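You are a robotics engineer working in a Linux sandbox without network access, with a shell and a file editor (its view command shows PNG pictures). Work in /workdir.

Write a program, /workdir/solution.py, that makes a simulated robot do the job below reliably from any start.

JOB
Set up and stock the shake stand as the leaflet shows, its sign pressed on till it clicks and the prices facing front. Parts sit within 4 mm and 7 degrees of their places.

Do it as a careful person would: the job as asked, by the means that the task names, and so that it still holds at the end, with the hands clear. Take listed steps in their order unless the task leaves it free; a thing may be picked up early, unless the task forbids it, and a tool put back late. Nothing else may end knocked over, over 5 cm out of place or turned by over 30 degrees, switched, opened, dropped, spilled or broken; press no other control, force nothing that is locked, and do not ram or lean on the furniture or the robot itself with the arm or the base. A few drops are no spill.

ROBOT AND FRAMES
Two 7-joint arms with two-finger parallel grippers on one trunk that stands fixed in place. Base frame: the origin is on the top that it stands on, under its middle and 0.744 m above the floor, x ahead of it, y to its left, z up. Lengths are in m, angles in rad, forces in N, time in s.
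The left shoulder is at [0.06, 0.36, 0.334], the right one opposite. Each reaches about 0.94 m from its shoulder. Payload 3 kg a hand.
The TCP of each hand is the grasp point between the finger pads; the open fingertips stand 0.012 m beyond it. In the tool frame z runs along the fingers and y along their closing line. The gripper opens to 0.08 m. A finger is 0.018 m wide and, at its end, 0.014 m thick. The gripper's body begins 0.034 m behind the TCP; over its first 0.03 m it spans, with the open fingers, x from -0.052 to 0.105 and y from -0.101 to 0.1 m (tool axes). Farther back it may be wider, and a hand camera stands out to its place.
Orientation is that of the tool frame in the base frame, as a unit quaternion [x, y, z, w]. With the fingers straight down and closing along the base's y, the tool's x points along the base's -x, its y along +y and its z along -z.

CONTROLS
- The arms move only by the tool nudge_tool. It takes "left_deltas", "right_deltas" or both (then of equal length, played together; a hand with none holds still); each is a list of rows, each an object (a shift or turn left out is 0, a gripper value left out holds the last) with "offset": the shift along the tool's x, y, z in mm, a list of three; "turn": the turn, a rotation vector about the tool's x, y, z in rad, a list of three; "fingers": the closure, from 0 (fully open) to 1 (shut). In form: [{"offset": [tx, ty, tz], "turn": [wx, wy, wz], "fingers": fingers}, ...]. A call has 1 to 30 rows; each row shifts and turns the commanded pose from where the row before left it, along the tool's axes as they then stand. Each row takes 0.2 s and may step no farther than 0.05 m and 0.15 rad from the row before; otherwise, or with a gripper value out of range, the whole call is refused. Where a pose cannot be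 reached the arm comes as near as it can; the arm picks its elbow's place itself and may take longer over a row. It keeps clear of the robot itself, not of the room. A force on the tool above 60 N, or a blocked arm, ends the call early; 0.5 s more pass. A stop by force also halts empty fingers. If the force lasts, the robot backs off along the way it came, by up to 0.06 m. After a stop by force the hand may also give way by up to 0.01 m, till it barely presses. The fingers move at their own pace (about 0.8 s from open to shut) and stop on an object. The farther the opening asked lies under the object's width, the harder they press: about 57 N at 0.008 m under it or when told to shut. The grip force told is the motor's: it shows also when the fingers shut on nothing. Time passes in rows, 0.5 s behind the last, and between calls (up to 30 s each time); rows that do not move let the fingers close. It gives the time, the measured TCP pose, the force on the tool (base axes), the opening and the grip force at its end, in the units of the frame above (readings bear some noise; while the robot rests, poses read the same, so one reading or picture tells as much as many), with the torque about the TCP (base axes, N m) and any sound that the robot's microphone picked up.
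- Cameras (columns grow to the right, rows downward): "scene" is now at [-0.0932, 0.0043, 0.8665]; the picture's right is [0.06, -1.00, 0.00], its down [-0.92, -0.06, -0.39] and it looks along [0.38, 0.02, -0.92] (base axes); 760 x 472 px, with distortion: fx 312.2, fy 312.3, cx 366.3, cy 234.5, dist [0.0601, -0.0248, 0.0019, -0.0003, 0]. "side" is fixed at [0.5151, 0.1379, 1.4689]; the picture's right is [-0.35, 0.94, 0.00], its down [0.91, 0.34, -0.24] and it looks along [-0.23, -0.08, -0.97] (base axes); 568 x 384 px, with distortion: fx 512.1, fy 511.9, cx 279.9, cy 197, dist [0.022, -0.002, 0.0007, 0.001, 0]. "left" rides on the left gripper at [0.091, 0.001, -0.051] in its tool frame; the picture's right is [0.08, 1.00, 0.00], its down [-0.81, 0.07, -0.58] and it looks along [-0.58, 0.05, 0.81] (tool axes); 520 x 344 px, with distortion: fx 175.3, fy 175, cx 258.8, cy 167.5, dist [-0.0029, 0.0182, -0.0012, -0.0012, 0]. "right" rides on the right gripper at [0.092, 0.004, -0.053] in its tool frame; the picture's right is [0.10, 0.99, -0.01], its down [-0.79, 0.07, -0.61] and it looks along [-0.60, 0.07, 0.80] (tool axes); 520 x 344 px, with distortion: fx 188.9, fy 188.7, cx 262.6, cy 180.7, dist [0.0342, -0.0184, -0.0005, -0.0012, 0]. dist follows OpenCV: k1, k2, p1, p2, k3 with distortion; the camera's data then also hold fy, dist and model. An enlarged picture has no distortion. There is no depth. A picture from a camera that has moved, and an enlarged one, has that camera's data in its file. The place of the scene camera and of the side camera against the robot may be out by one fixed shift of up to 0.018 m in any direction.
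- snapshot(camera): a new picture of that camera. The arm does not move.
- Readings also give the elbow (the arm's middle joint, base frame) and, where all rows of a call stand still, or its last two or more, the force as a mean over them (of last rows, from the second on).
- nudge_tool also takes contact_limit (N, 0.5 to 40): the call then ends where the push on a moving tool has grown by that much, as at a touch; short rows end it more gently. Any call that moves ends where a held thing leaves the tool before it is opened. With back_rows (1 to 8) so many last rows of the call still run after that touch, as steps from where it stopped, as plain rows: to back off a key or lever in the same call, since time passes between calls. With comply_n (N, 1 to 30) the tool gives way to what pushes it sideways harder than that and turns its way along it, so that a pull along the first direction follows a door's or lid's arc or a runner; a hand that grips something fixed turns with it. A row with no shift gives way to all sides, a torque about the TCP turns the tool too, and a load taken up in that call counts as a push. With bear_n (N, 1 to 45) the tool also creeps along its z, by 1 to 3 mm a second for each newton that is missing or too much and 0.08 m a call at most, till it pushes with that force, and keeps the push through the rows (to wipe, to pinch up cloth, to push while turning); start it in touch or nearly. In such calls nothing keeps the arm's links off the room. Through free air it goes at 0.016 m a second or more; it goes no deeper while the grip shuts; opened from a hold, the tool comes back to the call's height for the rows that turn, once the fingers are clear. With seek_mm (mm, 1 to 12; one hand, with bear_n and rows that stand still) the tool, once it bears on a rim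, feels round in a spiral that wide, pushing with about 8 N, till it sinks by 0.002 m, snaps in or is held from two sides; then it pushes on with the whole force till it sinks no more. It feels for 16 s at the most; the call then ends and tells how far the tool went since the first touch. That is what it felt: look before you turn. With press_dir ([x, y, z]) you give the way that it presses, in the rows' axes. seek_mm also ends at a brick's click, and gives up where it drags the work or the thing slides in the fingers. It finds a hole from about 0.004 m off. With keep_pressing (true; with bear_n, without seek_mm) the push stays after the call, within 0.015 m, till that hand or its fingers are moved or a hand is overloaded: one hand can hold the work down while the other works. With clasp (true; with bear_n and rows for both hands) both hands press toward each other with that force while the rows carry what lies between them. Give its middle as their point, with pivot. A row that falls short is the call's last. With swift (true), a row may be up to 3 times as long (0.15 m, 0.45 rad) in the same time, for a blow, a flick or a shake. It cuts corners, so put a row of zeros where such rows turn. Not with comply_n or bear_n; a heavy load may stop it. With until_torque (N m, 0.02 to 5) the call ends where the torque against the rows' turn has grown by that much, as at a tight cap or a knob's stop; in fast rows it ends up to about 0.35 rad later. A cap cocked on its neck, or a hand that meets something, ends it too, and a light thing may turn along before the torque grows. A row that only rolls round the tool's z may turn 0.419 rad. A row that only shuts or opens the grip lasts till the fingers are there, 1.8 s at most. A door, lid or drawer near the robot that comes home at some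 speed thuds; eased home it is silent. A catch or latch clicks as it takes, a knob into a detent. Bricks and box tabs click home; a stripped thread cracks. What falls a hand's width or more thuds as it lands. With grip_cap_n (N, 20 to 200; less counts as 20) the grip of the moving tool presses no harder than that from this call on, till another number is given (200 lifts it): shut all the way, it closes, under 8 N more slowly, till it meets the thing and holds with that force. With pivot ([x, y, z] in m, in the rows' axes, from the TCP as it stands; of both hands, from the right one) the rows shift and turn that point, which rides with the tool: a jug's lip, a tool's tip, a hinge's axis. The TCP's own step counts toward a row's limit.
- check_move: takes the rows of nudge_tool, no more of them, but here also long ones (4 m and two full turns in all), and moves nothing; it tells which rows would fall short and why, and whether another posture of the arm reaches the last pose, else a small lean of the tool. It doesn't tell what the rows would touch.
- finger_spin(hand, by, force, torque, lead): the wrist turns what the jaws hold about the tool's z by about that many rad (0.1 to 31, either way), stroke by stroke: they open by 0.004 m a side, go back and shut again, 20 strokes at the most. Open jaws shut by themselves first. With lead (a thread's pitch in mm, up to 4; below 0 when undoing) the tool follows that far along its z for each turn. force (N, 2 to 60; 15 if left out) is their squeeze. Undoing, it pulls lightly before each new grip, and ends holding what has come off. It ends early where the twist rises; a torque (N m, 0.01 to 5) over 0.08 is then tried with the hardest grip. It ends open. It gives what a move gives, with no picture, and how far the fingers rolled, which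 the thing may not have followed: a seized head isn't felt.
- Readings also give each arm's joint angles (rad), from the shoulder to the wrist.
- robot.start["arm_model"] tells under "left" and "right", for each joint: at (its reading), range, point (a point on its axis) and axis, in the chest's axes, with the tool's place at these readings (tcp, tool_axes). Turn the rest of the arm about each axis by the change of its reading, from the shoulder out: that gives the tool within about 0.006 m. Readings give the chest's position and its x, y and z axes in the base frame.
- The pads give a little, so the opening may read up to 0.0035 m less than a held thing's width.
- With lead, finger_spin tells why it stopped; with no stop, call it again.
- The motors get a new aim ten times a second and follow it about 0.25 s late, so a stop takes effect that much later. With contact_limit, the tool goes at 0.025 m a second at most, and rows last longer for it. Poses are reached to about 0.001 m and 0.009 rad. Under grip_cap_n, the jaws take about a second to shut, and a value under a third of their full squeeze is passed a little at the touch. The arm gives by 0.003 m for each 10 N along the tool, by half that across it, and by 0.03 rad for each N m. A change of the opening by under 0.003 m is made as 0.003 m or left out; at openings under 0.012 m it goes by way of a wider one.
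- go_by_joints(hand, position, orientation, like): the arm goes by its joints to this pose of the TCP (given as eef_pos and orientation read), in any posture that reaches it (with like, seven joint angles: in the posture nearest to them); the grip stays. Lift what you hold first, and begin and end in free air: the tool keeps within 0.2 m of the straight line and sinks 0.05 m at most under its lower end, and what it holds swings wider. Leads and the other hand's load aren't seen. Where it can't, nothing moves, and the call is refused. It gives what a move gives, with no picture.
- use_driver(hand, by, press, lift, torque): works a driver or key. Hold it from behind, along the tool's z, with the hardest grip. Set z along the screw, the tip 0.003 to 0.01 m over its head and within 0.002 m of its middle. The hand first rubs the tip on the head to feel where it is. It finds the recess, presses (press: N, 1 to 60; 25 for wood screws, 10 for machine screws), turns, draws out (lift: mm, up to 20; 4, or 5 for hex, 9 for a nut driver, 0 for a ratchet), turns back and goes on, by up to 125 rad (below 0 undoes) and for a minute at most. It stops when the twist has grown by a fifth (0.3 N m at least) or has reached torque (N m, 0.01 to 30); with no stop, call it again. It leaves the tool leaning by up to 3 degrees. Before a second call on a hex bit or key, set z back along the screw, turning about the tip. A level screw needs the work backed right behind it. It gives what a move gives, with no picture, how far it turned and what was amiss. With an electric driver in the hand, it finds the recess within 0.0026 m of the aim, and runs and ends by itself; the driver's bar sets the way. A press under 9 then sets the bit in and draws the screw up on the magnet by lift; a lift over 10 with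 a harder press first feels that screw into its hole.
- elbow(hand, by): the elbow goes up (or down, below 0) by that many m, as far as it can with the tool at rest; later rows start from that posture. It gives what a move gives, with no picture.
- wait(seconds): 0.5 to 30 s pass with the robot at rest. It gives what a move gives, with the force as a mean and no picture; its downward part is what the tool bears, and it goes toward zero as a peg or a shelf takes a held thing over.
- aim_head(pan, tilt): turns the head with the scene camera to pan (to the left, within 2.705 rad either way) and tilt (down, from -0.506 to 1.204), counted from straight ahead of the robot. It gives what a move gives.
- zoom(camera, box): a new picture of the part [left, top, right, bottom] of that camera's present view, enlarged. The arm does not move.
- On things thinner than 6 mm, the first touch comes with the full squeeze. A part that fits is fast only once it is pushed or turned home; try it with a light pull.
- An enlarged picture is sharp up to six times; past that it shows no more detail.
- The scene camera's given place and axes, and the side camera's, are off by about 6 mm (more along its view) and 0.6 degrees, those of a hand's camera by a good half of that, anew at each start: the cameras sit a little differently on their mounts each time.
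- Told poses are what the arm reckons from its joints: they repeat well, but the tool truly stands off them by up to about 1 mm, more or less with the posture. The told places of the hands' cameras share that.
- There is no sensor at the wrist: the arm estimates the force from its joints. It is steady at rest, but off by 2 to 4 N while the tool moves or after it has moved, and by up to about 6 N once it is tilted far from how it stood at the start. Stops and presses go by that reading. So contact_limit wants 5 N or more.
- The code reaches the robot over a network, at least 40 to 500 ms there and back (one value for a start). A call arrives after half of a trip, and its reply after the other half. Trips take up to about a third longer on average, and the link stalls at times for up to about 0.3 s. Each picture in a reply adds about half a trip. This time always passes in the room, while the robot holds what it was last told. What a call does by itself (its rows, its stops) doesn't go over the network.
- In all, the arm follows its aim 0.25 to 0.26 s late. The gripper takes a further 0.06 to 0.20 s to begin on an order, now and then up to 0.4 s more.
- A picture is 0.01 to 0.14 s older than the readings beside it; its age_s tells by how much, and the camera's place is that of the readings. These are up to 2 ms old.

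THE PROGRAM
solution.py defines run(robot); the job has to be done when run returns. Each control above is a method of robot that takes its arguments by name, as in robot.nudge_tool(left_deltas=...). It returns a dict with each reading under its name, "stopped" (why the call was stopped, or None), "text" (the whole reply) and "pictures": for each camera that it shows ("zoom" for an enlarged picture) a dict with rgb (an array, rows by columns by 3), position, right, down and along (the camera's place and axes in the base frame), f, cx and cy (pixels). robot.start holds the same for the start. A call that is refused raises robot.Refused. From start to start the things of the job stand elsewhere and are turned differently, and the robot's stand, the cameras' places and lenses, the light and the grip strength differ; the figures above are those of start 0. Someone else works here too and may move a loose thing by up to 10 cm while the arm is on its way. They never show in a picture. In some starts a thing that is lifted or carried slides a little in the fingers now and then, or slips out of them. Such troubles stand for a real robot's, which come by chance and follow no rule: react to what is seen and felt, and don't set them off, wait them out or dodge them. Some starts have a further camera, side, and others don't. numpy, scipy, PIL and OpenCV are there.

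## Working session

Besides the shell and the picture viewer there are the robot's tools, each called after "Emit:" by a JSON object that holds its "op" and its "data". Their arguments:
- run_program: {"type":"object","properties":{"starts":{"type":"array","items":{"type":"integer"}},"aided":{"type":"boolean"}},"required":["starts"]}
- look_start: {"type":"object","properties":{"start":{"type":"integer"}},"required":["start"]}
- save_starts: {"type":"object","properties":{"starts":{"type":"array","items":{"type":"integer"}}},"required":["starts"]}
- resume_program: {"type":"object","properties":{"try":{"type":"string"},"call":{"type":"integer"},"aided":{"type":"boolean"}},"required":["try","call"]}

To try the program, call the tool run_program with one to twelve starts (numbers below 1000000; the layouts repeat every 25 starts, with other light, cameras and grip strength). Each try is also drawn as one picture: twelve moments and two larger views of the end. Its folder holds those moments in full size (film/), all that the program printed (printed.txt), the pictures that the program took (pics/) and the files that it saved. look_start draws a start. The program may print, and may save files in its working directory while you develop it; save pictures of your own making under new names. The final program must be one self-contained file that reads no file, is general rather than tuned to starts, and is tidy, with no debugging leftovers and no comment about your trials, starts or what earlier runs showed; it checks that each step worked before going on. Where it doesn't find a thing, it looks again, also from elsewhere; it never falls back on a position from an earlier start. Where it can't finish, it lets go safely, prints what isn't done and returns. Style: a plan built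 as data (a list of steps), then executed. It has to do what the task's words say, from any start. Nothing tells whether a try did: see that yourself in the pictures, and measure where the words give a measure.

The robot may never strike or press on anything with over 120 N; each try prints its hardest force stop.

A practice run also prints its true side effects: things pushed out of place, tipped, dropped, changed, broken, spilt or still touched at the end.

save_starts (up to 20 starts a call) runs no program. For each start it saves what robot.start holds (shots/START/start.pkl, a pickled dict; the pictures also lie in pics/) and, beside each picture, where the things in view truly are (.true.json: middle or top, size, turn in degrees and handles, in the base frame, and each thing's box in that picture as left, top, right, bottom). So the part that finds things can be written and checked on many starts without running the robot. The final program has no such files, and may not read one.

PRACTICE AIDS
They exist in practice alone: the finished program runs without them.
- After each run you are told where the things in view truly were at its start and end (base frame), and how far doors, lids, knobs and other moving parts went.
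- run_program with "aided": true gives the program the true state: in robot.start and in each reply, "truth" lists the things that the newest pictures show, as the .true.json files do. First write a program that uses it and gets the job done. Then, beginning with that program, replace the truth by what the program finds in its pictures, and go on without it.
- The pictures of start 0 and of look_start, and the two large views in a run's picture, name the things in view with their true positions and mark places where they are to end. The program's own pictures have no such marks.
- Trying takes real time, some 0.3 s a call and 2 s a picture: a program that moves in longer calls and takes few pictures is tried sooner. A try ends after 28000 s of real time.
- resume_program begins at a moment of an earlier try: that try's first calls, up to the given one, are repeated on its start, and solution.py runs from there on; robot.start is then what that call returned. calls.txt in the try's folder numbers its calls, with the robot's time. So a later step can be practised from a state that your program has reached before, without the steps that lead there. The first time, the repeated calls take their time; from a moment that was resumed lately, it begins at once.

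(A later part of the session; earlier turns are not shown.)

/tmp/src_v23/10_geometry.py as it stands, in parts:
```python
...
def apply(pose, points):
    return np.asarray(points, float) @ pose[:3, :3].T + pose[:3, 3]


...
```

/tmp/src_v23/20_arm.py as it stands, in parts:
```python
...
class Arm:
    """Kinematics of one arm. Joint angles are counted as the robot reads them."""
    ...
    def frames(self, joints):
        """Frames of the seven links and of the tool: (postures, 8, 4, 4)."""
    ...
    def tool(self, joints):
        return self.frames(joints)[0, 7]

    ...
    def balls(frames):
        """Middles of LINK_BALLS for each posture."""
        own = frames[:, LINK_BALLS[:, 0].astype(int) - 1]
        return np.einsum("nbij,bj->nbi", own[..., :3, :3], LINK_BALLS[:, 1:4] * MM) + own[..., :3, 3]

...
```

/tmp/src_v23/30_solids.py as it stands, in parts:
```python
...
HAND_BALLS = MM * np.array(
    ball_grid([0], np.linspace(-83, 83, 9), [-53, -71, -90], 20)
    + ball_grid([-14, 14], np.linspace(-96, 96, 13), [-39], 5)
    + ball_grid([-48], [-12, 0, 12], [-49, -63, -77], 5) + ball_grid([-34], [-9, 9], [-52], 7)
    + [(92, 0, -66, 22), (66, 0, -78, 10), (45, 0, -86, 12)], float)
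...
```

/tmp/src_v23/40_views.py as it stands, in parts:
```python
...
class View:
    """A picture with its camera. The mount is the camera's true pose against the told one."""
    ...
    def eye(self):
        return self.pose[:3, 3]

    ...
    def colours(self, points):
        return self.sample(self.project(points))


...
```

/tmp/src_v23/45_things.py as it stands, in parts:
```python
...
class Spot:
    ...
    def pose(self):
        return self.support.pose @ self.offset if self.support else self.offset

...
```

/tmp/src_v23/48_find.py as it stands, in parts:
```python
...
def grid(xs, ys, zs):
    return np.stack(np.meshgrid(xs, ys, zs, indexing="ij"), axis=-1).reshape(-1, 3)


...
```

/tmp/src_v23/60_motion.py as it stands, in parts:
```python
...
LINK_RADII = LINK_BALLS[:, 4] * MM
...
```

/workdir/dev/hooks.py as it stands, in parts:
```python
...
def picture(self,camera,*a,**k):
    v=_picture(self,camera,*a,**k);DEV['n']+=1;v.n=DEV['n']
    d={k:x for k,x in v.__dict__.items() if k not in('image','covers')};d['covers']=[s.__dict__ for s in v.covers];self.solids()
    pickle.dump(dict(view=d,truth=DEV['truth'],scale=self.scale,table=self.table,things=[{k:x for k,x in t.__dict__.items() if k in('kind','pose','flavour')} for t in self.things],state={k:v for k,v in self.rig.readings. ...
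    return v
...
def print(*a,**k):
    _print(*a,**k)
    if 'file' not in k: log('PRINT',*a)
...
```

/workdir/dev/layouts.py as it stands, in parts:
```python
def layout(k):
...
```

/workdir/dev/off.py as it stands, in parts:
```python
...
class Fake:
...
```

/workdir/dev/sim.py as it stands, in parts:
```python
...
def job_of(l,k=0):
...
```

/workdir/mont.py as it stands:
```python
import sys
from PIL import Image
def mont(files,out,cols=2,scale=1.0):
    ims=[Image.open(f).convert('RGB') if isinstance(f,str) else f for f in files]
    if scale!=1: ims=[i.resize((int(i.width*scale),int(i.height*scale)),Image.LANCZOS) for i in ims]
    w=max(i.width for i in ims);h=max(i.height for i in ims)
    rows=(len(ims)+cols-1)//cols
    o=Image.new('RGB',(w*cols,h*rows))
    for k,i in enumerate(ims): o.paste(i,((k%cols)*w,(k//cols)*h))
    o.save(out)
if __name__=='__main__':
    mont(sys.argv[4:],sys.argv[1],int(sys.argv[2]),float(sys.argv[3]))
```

Emit:
{"op": "run_program", "data": {"starts": [4,7,8,9], "aided": true}}

```text
start 4: the program ran to its end; ended at 741 s after 400 calls; force stops 0; side effects: none; picture: runs/025_start4/film.png
truly, at the start (base frame, m): stand base middle [0.184, 0.041, 0.017], turned -91.0 degrees; punched back panel middle [0.309, 0.353, 0.075], turned -106.0 degrees; lane divider middle [0.298, 0.499, 0.028], turned 74.0 degrees; lane divider middle [0.221, 0.236, 0.028], turned 74.0 degrees; price ticket middle [0.206, 0.383, 0.02], turned 74.0 degrees; shake bottle middle [0.459, 0.138, 0.056], turned 89.0 degrees; shake bottle middle [0.326, -0.208, 0.056], turned 3.0 degrees; price ticket middle [0.184, 0.31, 0.02], turned 74.0 degrees; shake bottle middle [0.104, -0.137, 0.056], turned 63.0 degrees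; shake bottle middle [0.425, -0.206, 0.056], turned 102.0 degrees; price ticket middle [0.227, 0.456, 0.02], turned 74.0 degrees; shake bottle middle [0.465, -0.065, 0.056], turned -67.0 degrees; shake bottle middle [0.381, 0.052, 0.056], turned -124.0 degrees; header sign middle [0.264, 0.366, 0.028], turned 74.0 degrees; stand leaflet middle [0.631, -0.23, 0.136], turned -89.0 degrees; calculator middle [0.575, 0.53, 0.002], turned -76.0 degrees
truly, at the end (base frame, m): stand base middle [0.189, 0.034, 0.017], turned -90.0 degrees; punched back panel middle [0.261, 0.033, 0.083], turned -90.0 degrees; lane divider middle [0.192, 0.004, 0.036], turned -90.0 degrees; lane divider middle [0.191, 0.065, 0.036], turned -91.0 degrees; price ticket middle [0.209, 0.382, 0.02], turned 73.0 degrees; shake bottle middle [0.22, 0.094, 0.07], turned 119.0 degrees; shake bottle middle [0.165, 0.096, 0.07], turned -27.0 degrees; price ticket middle [0.187, 0.309, 0.02], turned 73.0 degrees; shake bottle middle [0.165, 0.034, 0.07], turned 92.0 degrees; shake bottle middle [0.219, 0.034, 0.07], turned -18.0 degrees; price ticket middle [0.231, 0.455, 0.02], turned 73.0 degrees; shake bottle middle [0.162, -0.027, 0.07], turned -67.0 degrees; shake bottle middle [0.218, -0.029, 0.07], turned -64.0 degrees; header sign middle [0.261, 0.033, 0.178], turned -90.0 degrees; yellow-collared spray head middle [0.284, 0.831, 0.092], turned -89.0 degrees; purple-collared spray head middle [0.354, 0.833, 0.092], turned -89.0 degrees
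truly, parts that move: stapler arm turns from 0 (shut) to 9 (open) degrees: -0 at the start, -0 to -0 on the way, -0 at the end
press the sign on till it clicks: the fingers did not get the sign
put in the middle ticket: no hand can take the ticket to its place
put in the middle ticket: no hand can take the ticket to its place
put in the middle ticket: no hand can take the ticket to its place
put in the middle ticket: no hand can take the ticket to its place
put in the middle ticket: no hand can take the ticket to its place
Stopped, because no hand can take the ticket to its place. Not done: put in the middle ticket; put in the left ticket; put in the right ticket; check the stand; take the hands clear.

start 7: the program ran to its end; ended at 756 s after 364 calls; force stops 0; side effects: none; picture: runs/025_start7/film.png
truly, at the start (base frame, m): stand base middle [0.289, 0.181, 0.022], turned -88.0 degrees; punched back panel middle [0.294, 0.526, 0.082], turned -82.0 degrees; lane divider middle [0.22, 0.66, 0.034], turned 98.0 degrees; lane divider middle [0.261, 0.377, 0.034], turned 98.0 degrees; price ticket middle [0.183, 0.511, 0.025], turned 98.0 degrees; shake bottle middle [0.305, 0.023, 0.062], turned -52.0 degrees; shake bottle middle [0.446, 0.091, 0.062], turned 79.0 degrees; price ticket middle [0.194, 0.432, 0.025], turned 98.0 degrees; shake bottle middle [0.32, -0.081, 0.062], turned 157.0 degrees; shake bottle middle [0.364, -0.182, 0.062], turned -142.0 degrees; price ticket middle [0.172, 0.589, 0.025], turned 98.0 degrees; shake bottle middle [0.24, -0.186, 0.062], turned -66.0 degrees; shake bottle middle [0.162, 0.077, 0.062], turned -128.0 degrees; header sign middle [0.246, 0.52, 0.034], turned 98.0 degrees; yellow-collared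 spray head middle [0.205, 0.896, 0.096], turned -86.0 degrees; yellow trigger middle [0.203, 0.924, 0.142], turned to -0.0 degrees (shut 0.0, open 20.0)
truly, at the end (base frame, m): stand base middle [0.288, 0.177, 0.022], turned -86.0 degrees; punched back panel middle [0.364, 0.183, 0.091], turned 94.0 degrees; lane divider middle [0.289, 0.208, 0.042], turned 94.0 degrees; lane divider middle [0.294, 0.145, 0.042], turned -86.0 degrees; price ticket middle [0.183, 0.511, 0.025], turned 98.0 degrees; shake bottle middle [0.318, 0.243, 0.077], turned -50.0 degrees; shake bottle middle [0.259, 0.239, 0.077], turned 56.0 degrees; price ticket middle [0.212, 0.172, 0.034], turned -87.0 degrees; shake bottle middle [0.322, 0.18, 0.077], turned -15.0 degrees; shake bottle middle [0.266, 0.174, 0.077], turned -140.0 degrees; price ticket middle [0.172, 0.589, 0.025], turned 98.0 degrees; shake bottle middle [0.324, 0.115, 0.077], turned 59.0 degrees; shake bottle middle [0.269, 0.113, 0.077], turned -123.0 degrees; header sign middle [0.364, 0.183, 0.19], turned -86.0 degrees; slotted block middle [0.241, 0.519, 0.006], turned -82.0 degrees
truly, parts that move: yellow trigger turns from 0 (shut) to 20 (open) degrees: -0 at the start, -0 to -0 on the way, -0 at the end; stapler arm turns from 0 (shut) to 9 (open) degrees: -0 at the start, -0 to -0 on the way, -0 at the end
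put in the left ticket: no hand can take the ticket to its place
put in the left ticket: no hand can take the ticket to its place
put in the left ticket: no hand can take the ticket to its place
put in the left ticket: no hand can take the ticket to its place
put in the left ticket: no hand can take the ticket to its place
Stopped, because no hand can take the ticket to its place. Not done: put in the left ticket; put in the right ticket; check the stand; take the hands clear.

start 8: the program ran to its end; ended at 850 s after 447 calls; force stops 4, the hardest at 131 N; side effects: shake berry ticket is still touched; picture: runs/025_start8/film.png
truly, at the start (base frame, m): stand base middle [0.372, 0.088, 0.018], turned 111.0 degrees; punched back panel middle [0.322, 0.372, 0.073], turned -89.0 degrees; lane divider middle [0.271, 0.501, 0.029], turned 91.0 degrees; lane divider middle [0.274, 0.241, 0.029], turned 91.0 degrees; price ticket middle [0.22, 0.37, 0.021], turned 91.0 degrees; shake bottle middle [0.081, 0.077, 0.055], turned -60.0 degrees; shake bottle middle [0.216, -0.263, 0.055], turned -36.0 degrees; price ticket middle [0.221, 0.298, 0.021], turned -89.0 degrees; shake bottle middle [0.348, -0.151, 0.055], turned -172.0 degrees; shake bottle middle [0.319, -0.232, 0.055], turned -75.0 degrees; price ticket middle [0.219, 0.443, 0.021], turned 91.0 degrees; shake bottle middle [0.181, -0.121, 0.055], turned 11.0 degrees; shake bottle middle [0.198, 0.155, 0.055], turned 77.0 degrees; header sign middle [0.277, 0.371, 0.029], turned 91.0 degrees; stand leaflet middle [0.629, -0.128, 0.134], turned -84.0 degrees; slotted block middle [0.273, 0.371, 0.004], turned -89.0 degrees
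truly, at the end (base frame, m): stand base middle [0.372, 0.088, 0.018], turned 111.0 degrees; punched back panel middle [0.309, 0.064, 0.081], turned -69.0 degrees; lane divider middle [0.38, 0.06, 0.036], turned 111.0 degrees; lane divider middle [0.36, 0.113, 0.036], turned 111.0 degrees; price ticket middle [0.22, 0.37, 0.021], turned 91.0 degrees; shake bottle middle [0.414, 0.042, 0.068], turned -129.0 degrees; shake bottle middle [0.367, 0.024, 0.068], turned -75.0 degrees; price ticket middle [0.25, 0.285, 0.081], turned 91.0 degrees; shake bottle middle [0.346, 0.079, 0.068], turned -151.0 degrees; shake bottle middle [0.395, 0.097, 0.068], turned -24.0 degrees; price ticket middle [0.219, 0.443, 0.021], turned 91.0 degrees; shake bottle middle [0.326, 0.133, 0.068], turned 62.0 degrees; shake bottle middle [0.371, 0.15, 0.068], turned 38.0 degrees; header sign middle [0.309, 0.064, 0.171], turned -69.0 degrees; slotted block middle [0.273, 0.371, 0.004], turned -89.0 degrees
truly, parts that move: stapler arm turns from 0 (shut) to 9 (open) degrees: -0 at the start, -0 to -0 on the way, -0 at the end
put in the front middle bottle: the left arm was stopped: stopped (left hand): the force on the tool passed its limit at 131 N (the readings are from after the stop); the commanded pose is now the measured one
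put in the front middle bottle: the left arm was stopped: stopped (left hand): the force on the tool passed its limit at 60 N (the readings are from after the stop); the commanded pose is now the measured one
put in the front middle bottle: the left arm was stopped: stopped (left hand): the force on the tool passed its limit at 60 N (the readings are from after the stop); the commanded pose is now the measured one
put in the front middle bottle: the left arm was stopped: stopped (left hand): the force on the tool passed its limit at 102 N (the readings are from after the stop); the commanded pose is now the measured one
put in the middle ticket: the fingers did not get the ticket
put in the middle ticket: the ticket does not go into its place
Stopped, because the ticket cannot be set down as it is held. Not done: put in the middle ticket; put in the left ticket; put in the right ticket; check the stand; take the hands clear.

start 9: the program ran to its end; ended at 216 s after 99 calls; force stops 0; side effects: none; picture: runs/025_start9/film.png
truly, at the start (base frame, m): stand base middle [0.281, 0.098, 0.014], turned -125.0 degrees; punched back panel middle [0.356, 0.39, 0.069], turned -89.0 degrees; lane divider middle [0.304, 0.52, 0.025], turned 91.0 degrees; lane divider middle [0.308, 0.258, 0.025], turned 91.0 degrees; price ticket middle [0.253, 0.388, 0.017], turned 91.0 degrees; shake bottle middle [0.352, -0.11, 0.051], turned -148.0 degrees; shake bottle middle [0.269, -0.128, 0.051], turned -152.0 degrees; price ticket middle [0.254, 0.315, 0.017], turned 91.0 degrees; shake bottle middle [0.13, -0.077, 0.051], turned 160.0 degrees; shake bottle middle [0.35, -0.226, 0.051], turned 82.0 degrees; price ticket middle [0.252, 0.461, 0.017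], turned 91.0 degrees; shake bottle middle [0.448, -0.262, 0.051], turned 92.0 degrees; shake bottle middle [0.353, -0.378, 0.051], turned -115.0 degrees; header sign middle [0.311, 0.389, 0.025], turned 91.0 degrees; stand leaflet middle [0.609, -0.273, 0.126], turned -92.0 degrees; stapler arm middle [0.632, -0.625, 0.029], turned to -0.0 degrees (shut 0.0, open 9.0)
truly, at the end (base frame, m): stand base middle [0.281, 0.098, 0.014], turned -125.0 degrees; punched back panel middle [0.356, 0.39, 0.069], turned -89.0 degrees; lane divider middle [0.304, 0.52, 0.025], turned 91.0 degrees; lane divider middle [0.308, 0.258, 0.025], turned 91.0 degrees; price ticket middle [0.253, 0.388, 0.017], turned 91.0 degrees; shake bottle middle [0.352, -0.11, 0.051], turned -148.0 degrees; shake bottle middle [0.269, -0.128, 0.051], turned -152.0 degrees; price ticket middle [0.254, 0.315, 0.017], turned 91.0 degrees; shake bottle middle [0.13, -0.077, 0.051], turned 160.0 degrees; shake bottle middle [0.35, -0.226, 0.051], turned 82.0 degrees; price ticket middle [0.252, 0.461, 0.017], turned 91.0 degrees; shake bottle middle [0.448, -0.262, 0.051], turned 92.0 degrees; shake bottle middle [0.353, -0.378, 0.051], turned -115.0 degrees; header sign middle [0.311, 0.389, 0.025], turned 91.0 degrees; slotted block middle [0.306, 0.389, 0.0], turned -89.0 degrees; jerky box middle [0.34, -0.763, 0.017], turned -82.0 degrees
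truly, parts that move: stapler arm turns from 0 (shut) to 9 (open) degrees: -0 at the start, -0 to -0 on the way, -0 at the end
find the parts and read the leaflet: the left arm was stopped: stopped (left hand): the arm was blocked (arm near the robot's body); the commanded pose is now the measured one
find the parts and read the leaflet: cannot find the leaflet
```

```bash
cd /workdir && cut -c1-220 runs/025_start9/log.txt | tail -42; echo; grep -n "better_place\|SHOVE" runs/025_*/log.txt | cut -c1-200
```

```text
[64|135|121] hunt -> leaflet [('0.22', 559.0, -477.0), ('0.21', 226.0, -371.0), ('0.20', 231.0, 358.0)]
[80|170|167] hunt -> leaflet [('0.22', 214.0, 350.0), ('0.22', 253.0, 431.0), ('0.21', 409.0, 335.0)]
[80|170|168] PRINT find the parts and read the leaflet: cannot find the leaflet
[96|210|191] hunt -> base [('0.78', 281.0, 95.0), ('0.49', 284.0, 121.0)]
[99|216|197] fit_support -> 20 0.97 ([277.0, 93.0, -5.0], -125) 0.967
[99|216|197] fit_support -> 20 0.84 ([283.0, 89.0, -5.0], 55) 0.966
[99|216|197] CRASH Traceback (most recent call last):
  File "solution.py", line 2149, in carry_out
    return step.action(job, *step.arguments)
           ~~~~~~~~~~~^^^^^^^^^^^^^^^^^^^^^^
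  File "solution.py", line 2040, in find_things
    survey.seek("the leaflet", survey.find_leaflet)
    ~~~~~~~~~~~^^^^^^^^^^^^^^^^^^^^^^^^^^^^^^^^^^^^
  File "solution.py", line 1383, in seek
    raise Missing(f"cannot find {name}")
<run_path>.Missing: cannot find the leaflet

During handling of the above exception, another exception occurred:

Traceback (most recent call last):
  File "solution.py", line 2263, in run
    _run(robot)
    ~~~~^^^^^^^
  File "solution.py", line 2161, in run
    carry_out(job, step)
    ~~~~~~~~~^^^^^^^^^^^
  File "solution.py", line 2220, in g
    r=f(*a,**k)
  File "solution.py", line 2152, in carry_out
    job.recover(trouble)
    ~~~~~~~~~~~^^^^^^^^^
  File "solution.py", line 2117, in recover
    self.survey.look_again()
    ~~~~~~~~~~~~~~~~~~~~~~^^
  File "solution.py", line 1561, in look_again
    self.seek(f"the {kind}", self.find_support, self.scene.the(kind))
                                                ~~~~~~~~~~~~~~^^^^^^
  File "solution.py", line 1192, in the
    return self.every(kind)[0]
           ~~~~~~~~~~~~~~~~^^^
IndexError: list index out of range


runs/025_start4/log.txt:49:[83|143|366] better_place -> ([184.0, 40.0, -7.0], -91) ('right', ([274.0, -50.0, -7.0], -66))
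runs/025_start4/log.txt:50:[83|143|366] shove SHOVE base
runs/025_start7/log.txt:48:[75|150|287] better_place -> ([289.0, 181.0, -4.0], -88) ('right', ([329.0, 201.0, -4.0], -48))
runs/025_start7/log.txt:49:[75|150|287] shove SHOVE base
runs/025_start8/log.txt:56:[105|202|223] better_place -> ([372.0, 88.0, -5.0], 111) stay
```

```bash
cd /workdir && awk '/===== put in the front left bottle/{f=1} f' runs/025_start8/log.txt | cut -c1-230 | head -100
```

```text
[289|551|519] carry_out ===== put in the front left bottle
[289|551|519] sits -> False -
[289|551|520] next_move -> right bottle 0 cost 1.05 grip 0.00 direct
[296|567|529]   measure bottle [68] True 1.00/1.00 moved [0.6, 0.3, 0.1] [0.0, 0.0, 0.0] TRUE [0.7, 0.4, 1.0] yaw 30.0 tilt 0
[299|575|533] grasp -> 0.0347 0.0326 53.0
[306|585|544]   measure bottle [69] True 0.88/0.84 moved [-0.9, 0.0, 0.6] [0.2, 0.1, 0.0] TRUE [-0.8, 0.6, 0.0] yaw -29.8 tilt 0
[307|585|544]   measure base [70] True 0.93/0.91 moved [0.4, -0.1, 0.0] [0.0, 0.0, 0.0] TRUE [-0.3, 0.5, -0.1] yaw 0.1 tilt 0
[309|592|550] lower -> True left [0.4, 1.1, 0.5] open 0.0347 F [-0.6, 0.5, -0.5]
[312|596|553]   measure bottle [71] True 1.00/1.00 moved [-0.2, 0.5, 0.3] [0.0, 0.0, 0.0] TRUE [-0.4, -0.4, -0.7] yaw 30.1 tilt 0
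[312|596|553] sits -> True [0.6, 0.0]
[312|596|553] carry_out ===== put in the front middle bottle
[312|596|553] sits -> False -
[312|596|554] next_move -> left bottle 1 cost 0.54 grip 0.00 direct
[316|604|560]    ODD POSTURE left [-1.176, -0.302, -0.023, 2.103, -0.003, 1.297, 0.002] [-0.209, 0.035, 0.218, 1.919, -0.093, 1.187, -0.932] [-0.339, 0.026, 0.314, 1.92, -0.103, 1.194, -0.892]
[316|606|560]    ! go_by_joints stopped (left hand): the force on the tool passed its limit at 131 N (the readings are from after the stop) None
[316|606|560] PRINT put in the front middle bottle: the left arm was stopped: stopped (left hand): the force on the tool passed its limit at 131 N (the readings are from after the stop); the commanded pose is now the measured one
[316|606|560] sits -> False -
[316|606|561] next_move -> left bottle 1 cost 0.54 grip 0.00 direct
[317|606|562]    ODD POSTURE left [-0.339, 0.026, 0.314, 1.92, -0.103, 1.194, -0.892] [0.771, 0.442, 0.437, 1.795, -0.224, 0.953, -1.84] [-0.325, 0.014, 0.325, 1.953, -0.087, 1.145, -0.922]
[317|608|562]    ! go_by_joints stopped (left hand): the force on the tool passed its limit at 60 N (the readings are from after the stop) None
[317|608|562] PRINT put in the front middle bottle: the left arm was stopped: stopped (left hand): the force on the tool passed its limit at 60 N (the readings are from after the stop); the commanded pose is now the measured one
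[317|608|562] sits -> False -
[317|608|563] next_move -> left bottle 1 cost 0.54 grip 0.00 direct
[318|608|564]    ODD POSTURE left [-0.325, 0.014, 0.325, 1.953, -0.087, 1.145, -0.922] [0.771, 0.442, 0.437, 1.795, -0.224, 0.953, -1.84] [-0.288, 0.016, 0.353, 1.97, -0.087, 1.112, -0.951]
[318|610|564]    ! go_by_joints stopped (left hand): the force on the tool passed its limit at 60 N (the readings are from after the stop) None
[318|610|564] PRINT put in the front middle bottle: the left arm was stopped: stopped (left hand): the force on the tool passed its limit at 60 N (the readings are from after the stop); the commanded pose is now the measured one
[318|610|564] sits -> False -
[318|610|565] next_move -> left bottle 1 cost 0.54 grip 0.00 direct
[319|610|566]    ODD POSTURE left [-0.288, 0.016, 0.353, 1.97, -0.087, 1.112, -0.951] [0.771, 0.442, 0.437, 1.795, -0.224, 0.953, -1.84] [-0.243, 0.037, 0.391, 1.97, -0.096, 1.084, -1.011]
[319|613|566]    ! go_by_joints stopped (left hand): the force on the tool passed its limit at 102 N (the readings are from after the stop) None
[319|613|566] PRINT put in the front middle bottle: the left arm was stopped: stopped (left hand): the force on the tool passed its limit at 102 N (the readings are from after the stop); the commanded pose is now the measured one
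[319|613|566] sits -> False -
[319|613|567] next_move -> left bottle 1 cost 0.54 grip 0.00 direct
[322|617|570]   measure bottle [72] True 0.92/0.89 moved [0.2, 1.4, 0.3] [0.0, 0.0, 0.0] TRUE [1.1, -0.3, 1.2] yaw 15.0 tilt 0
[325|624|573] grasp -> 0.0339 0.0326 52.6
[332|633|582]   measure bottle [73] True 1.00/1.00 moved [0.5, -0.0, -0.3] [0.1, 0.1, 0.0] TRUE [-1.6, -0.0, 1.0] yaw 15.1 tilt 0
[333|633|583]   measure base [74] True 0.96/0.94 moved [-0.5, -0.0, 0.0] [0.0, 0.0, -0.0] TRUE [0.3, 0.5, -0.1] yaw 0.1 tilt 0
[335|640|589] lower -> True left [0.1, 0.1, 0.7] open 0.0339 F [-0.3, 1.4, -3.6]
[338|646|593]   measure bottle [75] True 0.98/0.98 moved [1.0, -1.8, 0.2] [0.0, 0.0, -0.0] TRUE [-0.5, 0.1, -0.6] yaw -44.9 tilt 0
[338|646|593] sits -> True [2.1, 0.0]
[338|646|593] carry_out ===== put in the front right bottle
[338|646|593] sits -> False -
[338|646|594] next_move -> right bottle 2 cost 0.49 grip 0.00 direct
[346|662|603]   measure bottle [76] True 0.98/0.97 moved [0.1, 1.2, 0.3] [0.0, 0.0, 0.0] TRUE [0.9, -0.5, 0.9] yaw -13.0 tilt 0
[349|668|607] grasp -> 0.0353 0.0326 53.0
[356|678|617]   measure bottle [77] True 0.90/0.86 moved [-1.0, -0.2, 0.7] [-0.1, 0.3, 0.0] TRUE [-0.1, -0.3, -0.9] yaw -43.1 tilt 0
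[357|678|618]   measure base [78] True 0.90/0.85 moved [0.5, 0.6, 0.0] [0.0, 0.0, -0.0] TRUE [-0.2, -0.0, -0.1] yaw 0.1 tilt 0
[359|686|625] lower -> True left [0.1, 0.5, 0.4] open 0.0353 F [-0.4, -0.1, -1.0]
[362|691|628]   measure bottle [79] True 1.00/1.00 moved [0.6, 1.5, 0.3] [0.0, 0.0, 0.0] TRUE [-0.0, -0.3, -0.7] yaw 17.1 tilt 0
[362|691|628] sits -> True [1.6, 0.0]
[362|691|628] carry_out ===== put in the middle ticket
[362|691|628] sits -> False -
[362|691|640] next_move -> left ticket 1 cost 4.95 grip 0.01 ('VIA', ([221.0, 298.0, 1.0], 91))
[371|718|655]   measure rack [81] True 0.99/0.96 moved [0.0, -0.1, 0.0] [0.0, 0.0, -0.0] TRUE [0.0, 0.7, 0.3] yaw 0.3 tilt 0
[371|718|655]   measure ticket [80] True 1.00/1.00 moved [-0.3, 0.4, -0.3] [0.0, 0.0, 0.8] TRUE [0.6, 0.4, 0.5] yaw 0.1 tilt 0
[375|724|658] PRINT put in the middle ticket: the fingers did not get the ticket
[394|753|677] hunt -> base [('0.62', 364.0, 88.0), ('0.53', 371.0, 90.0)]
[397|758|681] fit_support -> 86 0.95 ([372.0, 88.0, -5.0], 111) 0.960
[397|758|682] fit_support -> 86 0.58 ([366.0, 85.0, -5.0], -69) 0.958
[397|758|683] hunt -> rack [('0.55', 272.0, 371.0), ('0.35', 270.0, 326.0)]
[400|764|688] fit_support -> 87 0.90 ([273.0, 371.0, -5.0], -89) 0.960
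[400|764|688] fit_support -> 87 0.73 ([272.0, 371.0, -5.0], 91) 0.959
[400|764|689] hunt -> bottle [('0.44', 662.0, -551.0), ('0.32', 398.0, -668.0), ('0.30', 682.0, -561.0), ('0.27', 399.0, -557.0), ('0.24', 434.0, -721.0), ('0.23', 238.0, -788.0)]
[400|764|690] sits -> False -
[400|764|701] next_move -> left ticket 1 cost 4.97 grip 0.01 ('VIA', ([221.0, 299.0, 1.0], 91))
[405|785|712]   measure rack [89] True 0.99/0.97 moved [0.1, -0.1, 0.0] [0.0, 0.0, 0.1] TRUE [0.0, 0.6, 0.3] yaw 0.3 tilt 0
[405|785|712]   measure ticket [88] True 1.00/1.00 moved [0.3, -1.0, -0.0] [0.0, 0.0, 0.4] TRUE [0.3, 1.3, 0.5] yaw -0.2 tilt 0
[408|794|717] grasp -> 0.0441 0.0441 53.4
[413|804|731]   measure ticket [90] True 1.00/1.00 moved [-0.0, -0.0, -0.4] [-0.3, -0.0, 0.0] TRUE [-0.0, 1.1, 0.6] yaw 0.4 tilt 0
[414|804|731]   measure rack [91] True 1.00/1.00 moved [-0.1, 0.0, 0.0] [0.0, 0.0, 0.0] TRUE [0.1, 0.6, 0.3] yaw 0.3 tilt 0
[415|806|734] lower -> False left [-15.1, -16.6, 47.0] open 0.0441 F [1.4, 0.7, 0.7]
[417|807|736]   measure ticket [92] True 1.00/1.00 moved [-0.0, -0.1, -0.0] [-0.2, 0.0, -0.0] TRUE [-0.1, 1.4, 0.6] yaw 0.4 tilt 1
[417|807|736] measure_hold HOLD
[421|815|750]    ODD POSTURE right [1.613, -0.22, -0.485, 2.66, -0.874, -0.073, 1.689] [0.615, -0.047, 0.586, 2.741, -0.363, -0.318, 1.294] [0.784, -0.045, 0.414, 2.74, -0.375, -0.312, 1.295]
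[423|819|752]   measure ticket [94] True 0.96/0.89 moved [0.1, 1.4, 0.5] [-0.1, 0.1, -0.1] TRUE [-0.3, -0.0, 0.1] yaw 0.5 tilt 1
[423|819|753]   measure ticket [93, 94] True 0.98/0.95 moved [-0.0, -0.2, 0.4] [-0.5, 0.0, -0.0] TRUE [-0.3, -0.0, -0.3] yaw 0.6 tilt 1
[429|831|769]   measure rack [95] True 1.00/1.00 moved [0.3, 0.1, 0.0] [0.0, 0.0, -0.0] TRUE [-0.2, 0.5, 0.3] yaw 0.3 tilt 0
[430|833|772] lower -> False left [-13.7, -15.4, 45.1] open 0.0441 F [1.2, 0.8, 0.4]
[432|834|774]   measure ticket [96] True 1.00/1.00 moved [0.1, -0.4, 0.4] [-0.2, 0.0, 0.0] TRUE [0.4, 0.3, -0.1] yaw 0.1 tilt 1
[433|834|775]   measure rack [97] True 0.99/0.99 moved [-0.4, 0.2, 0.0] [0.0, 0.0, 0.0] TRUE [0.2, 0.2, 0.3] yaw 0.3 tilt 0
[434|837|778] lower -> False left [-14.6, -16.0, 45.0] open 0.0441 F [1.2, 1.1, 0.4]
[436|838|780]   measure ticket [98] True 1.00/1.00 moved [-0.0, -0.1, -0.3] [-0.2, -0.0, 0.0] TRUE [0.0, 0.4, -0.3] yaw 0.2 tilt 1
[437|838|781]   measure rack [99] True 0.99/0.97 moved [0.3, -0.2, 0.0] [0.0, 0.0, 0.0] TRUE [-0.1, 0.4, 0.3] yaw 0.3 tilt 0
[438|841|783] lower -> False left [-12.6, -14.3, 44.1] open 0.0441 F [0.7, 0.4, -0.1]
[440|842|786]   measure ticket [100] True 0.93/0.90 moved [0.1, 0.0, -0.3] [-0.0, -0.0, 0.0] TRUE [-0.4, 0.5, 0.7] yaw 0.4 tilt 2
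[441|842|787]   measure rack [101] True 0.99/0.99 moved [-0.0, -0.2, 0.0] [0.0, 0.0, -0.0] TRUE [-0.1, 0.6, 0.3] yaw 0.3 tilt 0
[442|845|789] lower -> False left [-14.3, -15.2, 43.8] open 0.0441 F [0.6, 0.1, 0.0]
[444|846|792]   measure ticket [102] True 1.00/1.00 moved [0.0, -0.1, -0.0] [-0.1, 0.0, 0.0] TRUE [-0.7, 0.1, 0.5] yaw 0.4 tilt 1
[445|846|792]   measure rack [103] True 0.99/0.98 moved [-0.2, 0.2, 0.0] [0.0, 0.0, -0.0] TRUE [0.1, 0.5, 0.3] yaw 0.3 tilt 0
[446|848|795] lower -> False left [-13.2, -14.9, 43.5] open 0.0441 F [1.3, 0.5, 0.5]
[447|850|797] PRINT put in the middle ticket: the ticket does not go into its place
[447|850|797] PRINT Stopped, because the ticket cannot be set down as it is held. Not done: put in the middle ticket; put in the left ticket; put in the right ticket; check the stand; take the hands clear.
```

```bash
cd /workdir && sed -n 312,322p runs/025_start8/calls.txt | cut -c1-330; grep -n "" runs/025_start8/swings.txt | grep -B6 -A6 "0.209, 0.035" | cut -c1-200; cat > /tmp/q.py <<'EOF'
exec(open('/workdir/dev/sim.py').read())
job=job_of(layout(8),8);A=job.rig.arms
np.set_printoptions(precision=3,suppress=True)
for q in ([-1.176, -0.302, -0.023, 2.103, -0.003, 1.297, 0.002],[-0.209, 0.035, 0.218, 1.919, -0.093, 1.187, -0.932],[-0.339, 0.026, 0.314, 1.92, -0.103, 1.194, -0.892],[-0.243, 0.037, 0.391, 1.97, -0.096, 1.084, -1.011],[0.771, 0.442, 0.437, 1.795, -0.224, 0.953, -1.84]):
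    T=A['left'].tool(np.array(q));print(T[:3,3],T[:3,2],T[:3,0])
EOF
python /tmp/q.py; ls runs/025_start8/film
```

```text
312 602.1 s go_by_joints
313 603.6 s nudge_tool
314 606.2 s go_by_joints
315 608.3 s go_by_joints
316 610.5 s go_by_joints
317 612.8 s go_by_joints
318 616.2 s go_by_joints
319 617.3 s wait
320 617.5 s zoom
321 619.1 s nudge_tool
322 622.6 s nudge_tool
108:right [-0.476, 0.702, 2.234, 2.251, -0.541, 1.4, -2.201] [-0.122, 0.456, 1.577, 2.56, -0.726, 0.725, -2.146] 2.0
109:right [-0.126, 0.421, 1.583, 2.562, -0.679, 0.709, -2.18] [0.035, 0.436, 1.181, 2.171, 0.286, 0.507, -1.898] 2.8
110:right [0.024, 0.445, 1.192, 2.169, 0.264, 0.508, -1.881] [0.117, 0.013, 0.625, 2.135, -0.294, 0.348, -2.164] 1.9
111:right [0.07, 0.014, 0.672, 2.135, -0.293, 0.347, -2.168] [0.208, 0.246, 0.631, 2.169, -0.199, 0.785, -2.017] 1.5
112:right [0.197, 0.246, 0.642, 2.175, -0.202, 0.78, -2.011] [-0.501, -0.027, 0.321, 2.138, -0.101, 1.04, -1.006] 4.1
113:right [-0.401, -0.026, 0.223, 2.136, -0.103, 1.038, -1.002] [-1.2, -0.3, 0.0, 2.1, 0.0, 1.3, 0.0] 2.2
114:left [-1.176, -0.302, -0.023, 2.103, -0.003, 1.297, 0.002] [-0.209, 0.035, 0.218, 1.919, -0.093, 1.187, -0.932] 2.6
115:left [-0.339, 0.026, 0.314, 1.92, -0.103, 1.194, -0.892] [0.771, 0.442, 0.437, 1.795, -0.224, 0.953, -1.84] 2.1
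116:left [-0.325, 0.014, 0.325, 1.953, -0.087, 1.145, -0.922] [0.771, 0.442, 0.437, 1.795, -0.224, 0.953, -1.84] 2.2
117:left [-0.288, 0.016, 0.353, 1.97, -0.087, 1.112, -0.951] [0.771, 0.442, 0.437, 1.795, -0.224, 0.953, -1.84] 2.3
118:left [-0.243, 0.037, 0.391, 1.97, -0.096, 1.084, -1.011] [0.793, 0.531, 0.405, 1.825, -0.272, 0.84, -1.81] 3.4
119:left [0.785, 0.527, 0.414, 1.831, -0.274, 0.84, -1.806] [0.748, 0.368, 0.468, 1.74, -0.185, 1.077, -1.862] 1.7
120:left [0.74, 0.37, 0.478, 1.74, -0.188, 1.077, -1.861] [0.302, -0.293, 0.313, 2.488, 0.111, 0.937, -1.716] 2.2
[0.232 0.802 0.45 ] [ 0.02   0.039 -0.999] [-0.363 -0.931 -0.043]
[0.629 0.37  0.374] [ 0.004  0.079 -0.997] [-0.561  0.826  0.063]
[0.626 0.391 0.378] [ 0.002  0.088 -0.996] [-0.618  0.783  0.067]
[0.631 0.289 0.359] [ 0.065  0.062 -0.996] [-0.362  0.931  0.034]
[ 0.318 -0.233  0.224] [ 0. -0. -1.] [ 1. -0.  0.]
00_0s.png
01_25s.png
02_75s.png
03_101s.png
04_137s.png
05_173s.png
06_279s.png
07_349s.png
08_432s.png
09_538s.png
10_745s.png
11_850s.png
```

```bash
cd /workdir && cat show.py; ls shots/8/pics shots | head -80 | tr '\n' ' '; python show.py 2 1 shots/8/pics/000_scene.png runs/025_start8/film/09_538s.png
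```

```text
import sys,pickle,numpy as np
from PIL import Image,ImageDraw
from mont import mont
ims=[]
for f in sys.argv[3:]:
    a=(lambda d:d.get('view',d)['rgb'])(pickle.load(open(f,'rb'))) if f.endswith('pkl') else np.array(Image.open(f).convert('RGB'))
    a=np.clip(a*(230/np.percentile(a,99)),0,255).astype(np.uint8)
    w=int(520*float(sys.argv[2]));i=Image.fromarray(a).resize((w,w*a.shape[0]//a.shape[1]),Image.LANCZOS);ImageDraw.Draw(i).text((2,2),f.split('/')[-1],fill='red');ims.append(i)
mont(ims,'v/a.png',int(sys.argv[1]))
shots: 0 1 10 11 2 25 26 27 28 29 3 30 31 32 33 34 35 36 4 5 50 55 57 58 6 61 7 75 8 82 86 9  shots/8/pics: 000_left.json 000_left.png 000_left.true.json 000_right.json 000_right.png 000_right.true.json 000_scene.json 000_scene.png 000_scene.true.json 000_side.json 000_side.png 000_side.true.json 
```

View /workdir/v/a.png

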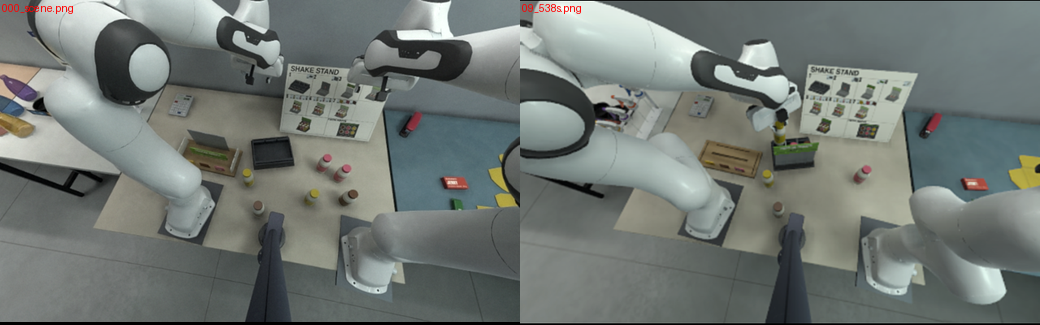

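```bash
cd /workdir && cat > dev/t24.py <<'EOF'
exec(open('/workdir/dev/sim.py').read())
job=job_of(layout(8),8);A=job.rig.arms
np.set_printoptions(precision=3,suppress=True)
for q in ([-0.339, 0.026, 0.314, 1.92, -0.103, 1.194, -0.892],[-0.325, 0.014, 0.325, 1.953, -0.087, 1.145, -0.922],[-0.288, 0.016, 0.353, 1.97, -0.087, 1.112, -0.951],[-0.243, 0.037, 0.391, 1.97, -0.096, 1.084, -1.011]):
    F=A['left'].frames(np.array(q));p=apply(F[0,7],HAND_BALLS[:,:3]);i=np.argmax(p[:,0]+HAND_BALLS[:,3]);print(p[i],p[i,0]+HAND_BALLS[i,3],(Arm.balls(F)[0][:,0]+LINK_RADII).max())
ims=[]
for k in range(12):
    l=layout(k);st=Fake(k).start;v=View('scene',st['pictures']['scene'],np.eye(4));L=l['leaflet']
    g=grid(np.linspace(0.85,0.5,140),np.linspace(0.8,-0.8,520),[l['z']]).reshape(140,520,3)
    a=np.clip(v.colours(g)*1.3,0,255).astype(np.uint8)
    for x in (0.6,0.7,0.8): cv2.line(a,(0,int((0.85-x)*400)),(15,int((0.85-x)*400)),(255,0,0))
    cv2.putText(a,str(k),(20,14),0,0.5,(0,255,255));ims.append(Image.fromarray(a))
    edge=[]
    for y in (0.1,0.2,0.3,0.4,0.5,0.6,-0.6,-0.7,-0.8):
        xs=np.arange(0.55,0.85,0.002);c=v.colours(grid(xs,np.linspace(y-.02,y+.02,9),[l['z']]).reshape(len(xs),9,3)).mean(1)
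        d=np.linalg.norm(c[4:]-c[:-4],axis=1);edge.append(xs[2:-2][d.argmax()])
    print(k,L['centre'],L['yaw'],L['size'],'back %.3f'%(job_of(l,k).scene.furniture[0].pose[0,3]-job_of(l,k).scene.furniture[0].half[0]),np.array(edge))
mont(ims,'v/a.png',2)
EOF
python dev/t24.py
```

```text
[0.71  0.436 0.422] 0.7152175114257895 0.7037005148671008
[0.712 0.414 0.418] 0.717481623870179 0.703414254343458
[0.717 0.368 0.413] 0.7221474791545591 0.7064883866927538
[0.723 0.308 0.405] 0.7281750872819249 0.711768361039116
0 [0.515, -0.3, 0.12] -94.0 [0.393, 0.18, 0.248] back 0.627 [0.664 0.668 0.674 0.68  0.686 0.69  0.834 0.83  0.612]
1 [0.599, -0.169, 0.138] -89.0 [0.438, 0.201, 0.277] back 0.712 [0.748 0.746 0.744 0.742 0.74  0.798 0.648 0.784 0.786]
2 [0.649, -0.168, 0.122] -89.0 [0.418, 0.192, 0.264] back 0.757 [0.758 0.756 0.754 0.752 0.75  0.802 0.844 0.772 0.774]
3 [0.628, -0.252, 0.135] -91.0 [0.454, 0.208, 0.287] back 0.745 [0.764 0.768 0.774 0.778 0.622 0.788 0.564 0.736 0.742]
4 [0.631, -0.23, 0.136] -89.0 [0.454, 0.208, 0.287] back 0.748 [0.752 0.75  0.748 0.746 0.744 0.742 0.646 0.768 0.77 ]
5 [0.63, -0.555, 0.14] -90.0 [0.45, 0.206, 0.284] back 0.743 [0.77  0.768 0.768 0.766 0.766 0.618 0.802 0.57  0.806]
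6 [0.598, -0.243, 0.119] -99.0 [0.404, 0.185, 0.255] back 0.729 [0.732 0.738 0.742 0.79  0.688 0.752 0.652 0.568 0.59 ]
7 [0.602, -0.161, 0.129] -85.0 [0.418, 0.192, 0.264] back 0.724 [0.706 0.7   0.694 0.688 0.682 0.676 0.75  0.776 0.764]
8 [0.629, -0.128, 0.134] -84.0 [0.44, 0.202, 0.278] back 0.761 [0.828 0.74  0.732 0.722 0.712 0.704 0.824 0.84  0.828]
9 [0.609, -0.273, 0.126] -92.0 [0.427, 0.196, 0.269] back 0.723 [0.76  0.76  0.758 0.758 0.758 0.758 0.614 0.76  0.786]
10 [0.656, -0.22, 0.12] -86.0 [0.394, 0.181, 0.249] back 0.768 [0.768 0.762 0.752 0.744 0.738 0.73  0.7   0.844 0.838]
11 [0.67, -0.233, 0.141] -88.0 [0.452, 0.207, 0.285] back 0.791 [0.758 0.748 0.74  0.732 0.722 0.714 0.648 0.828 0.834]
```

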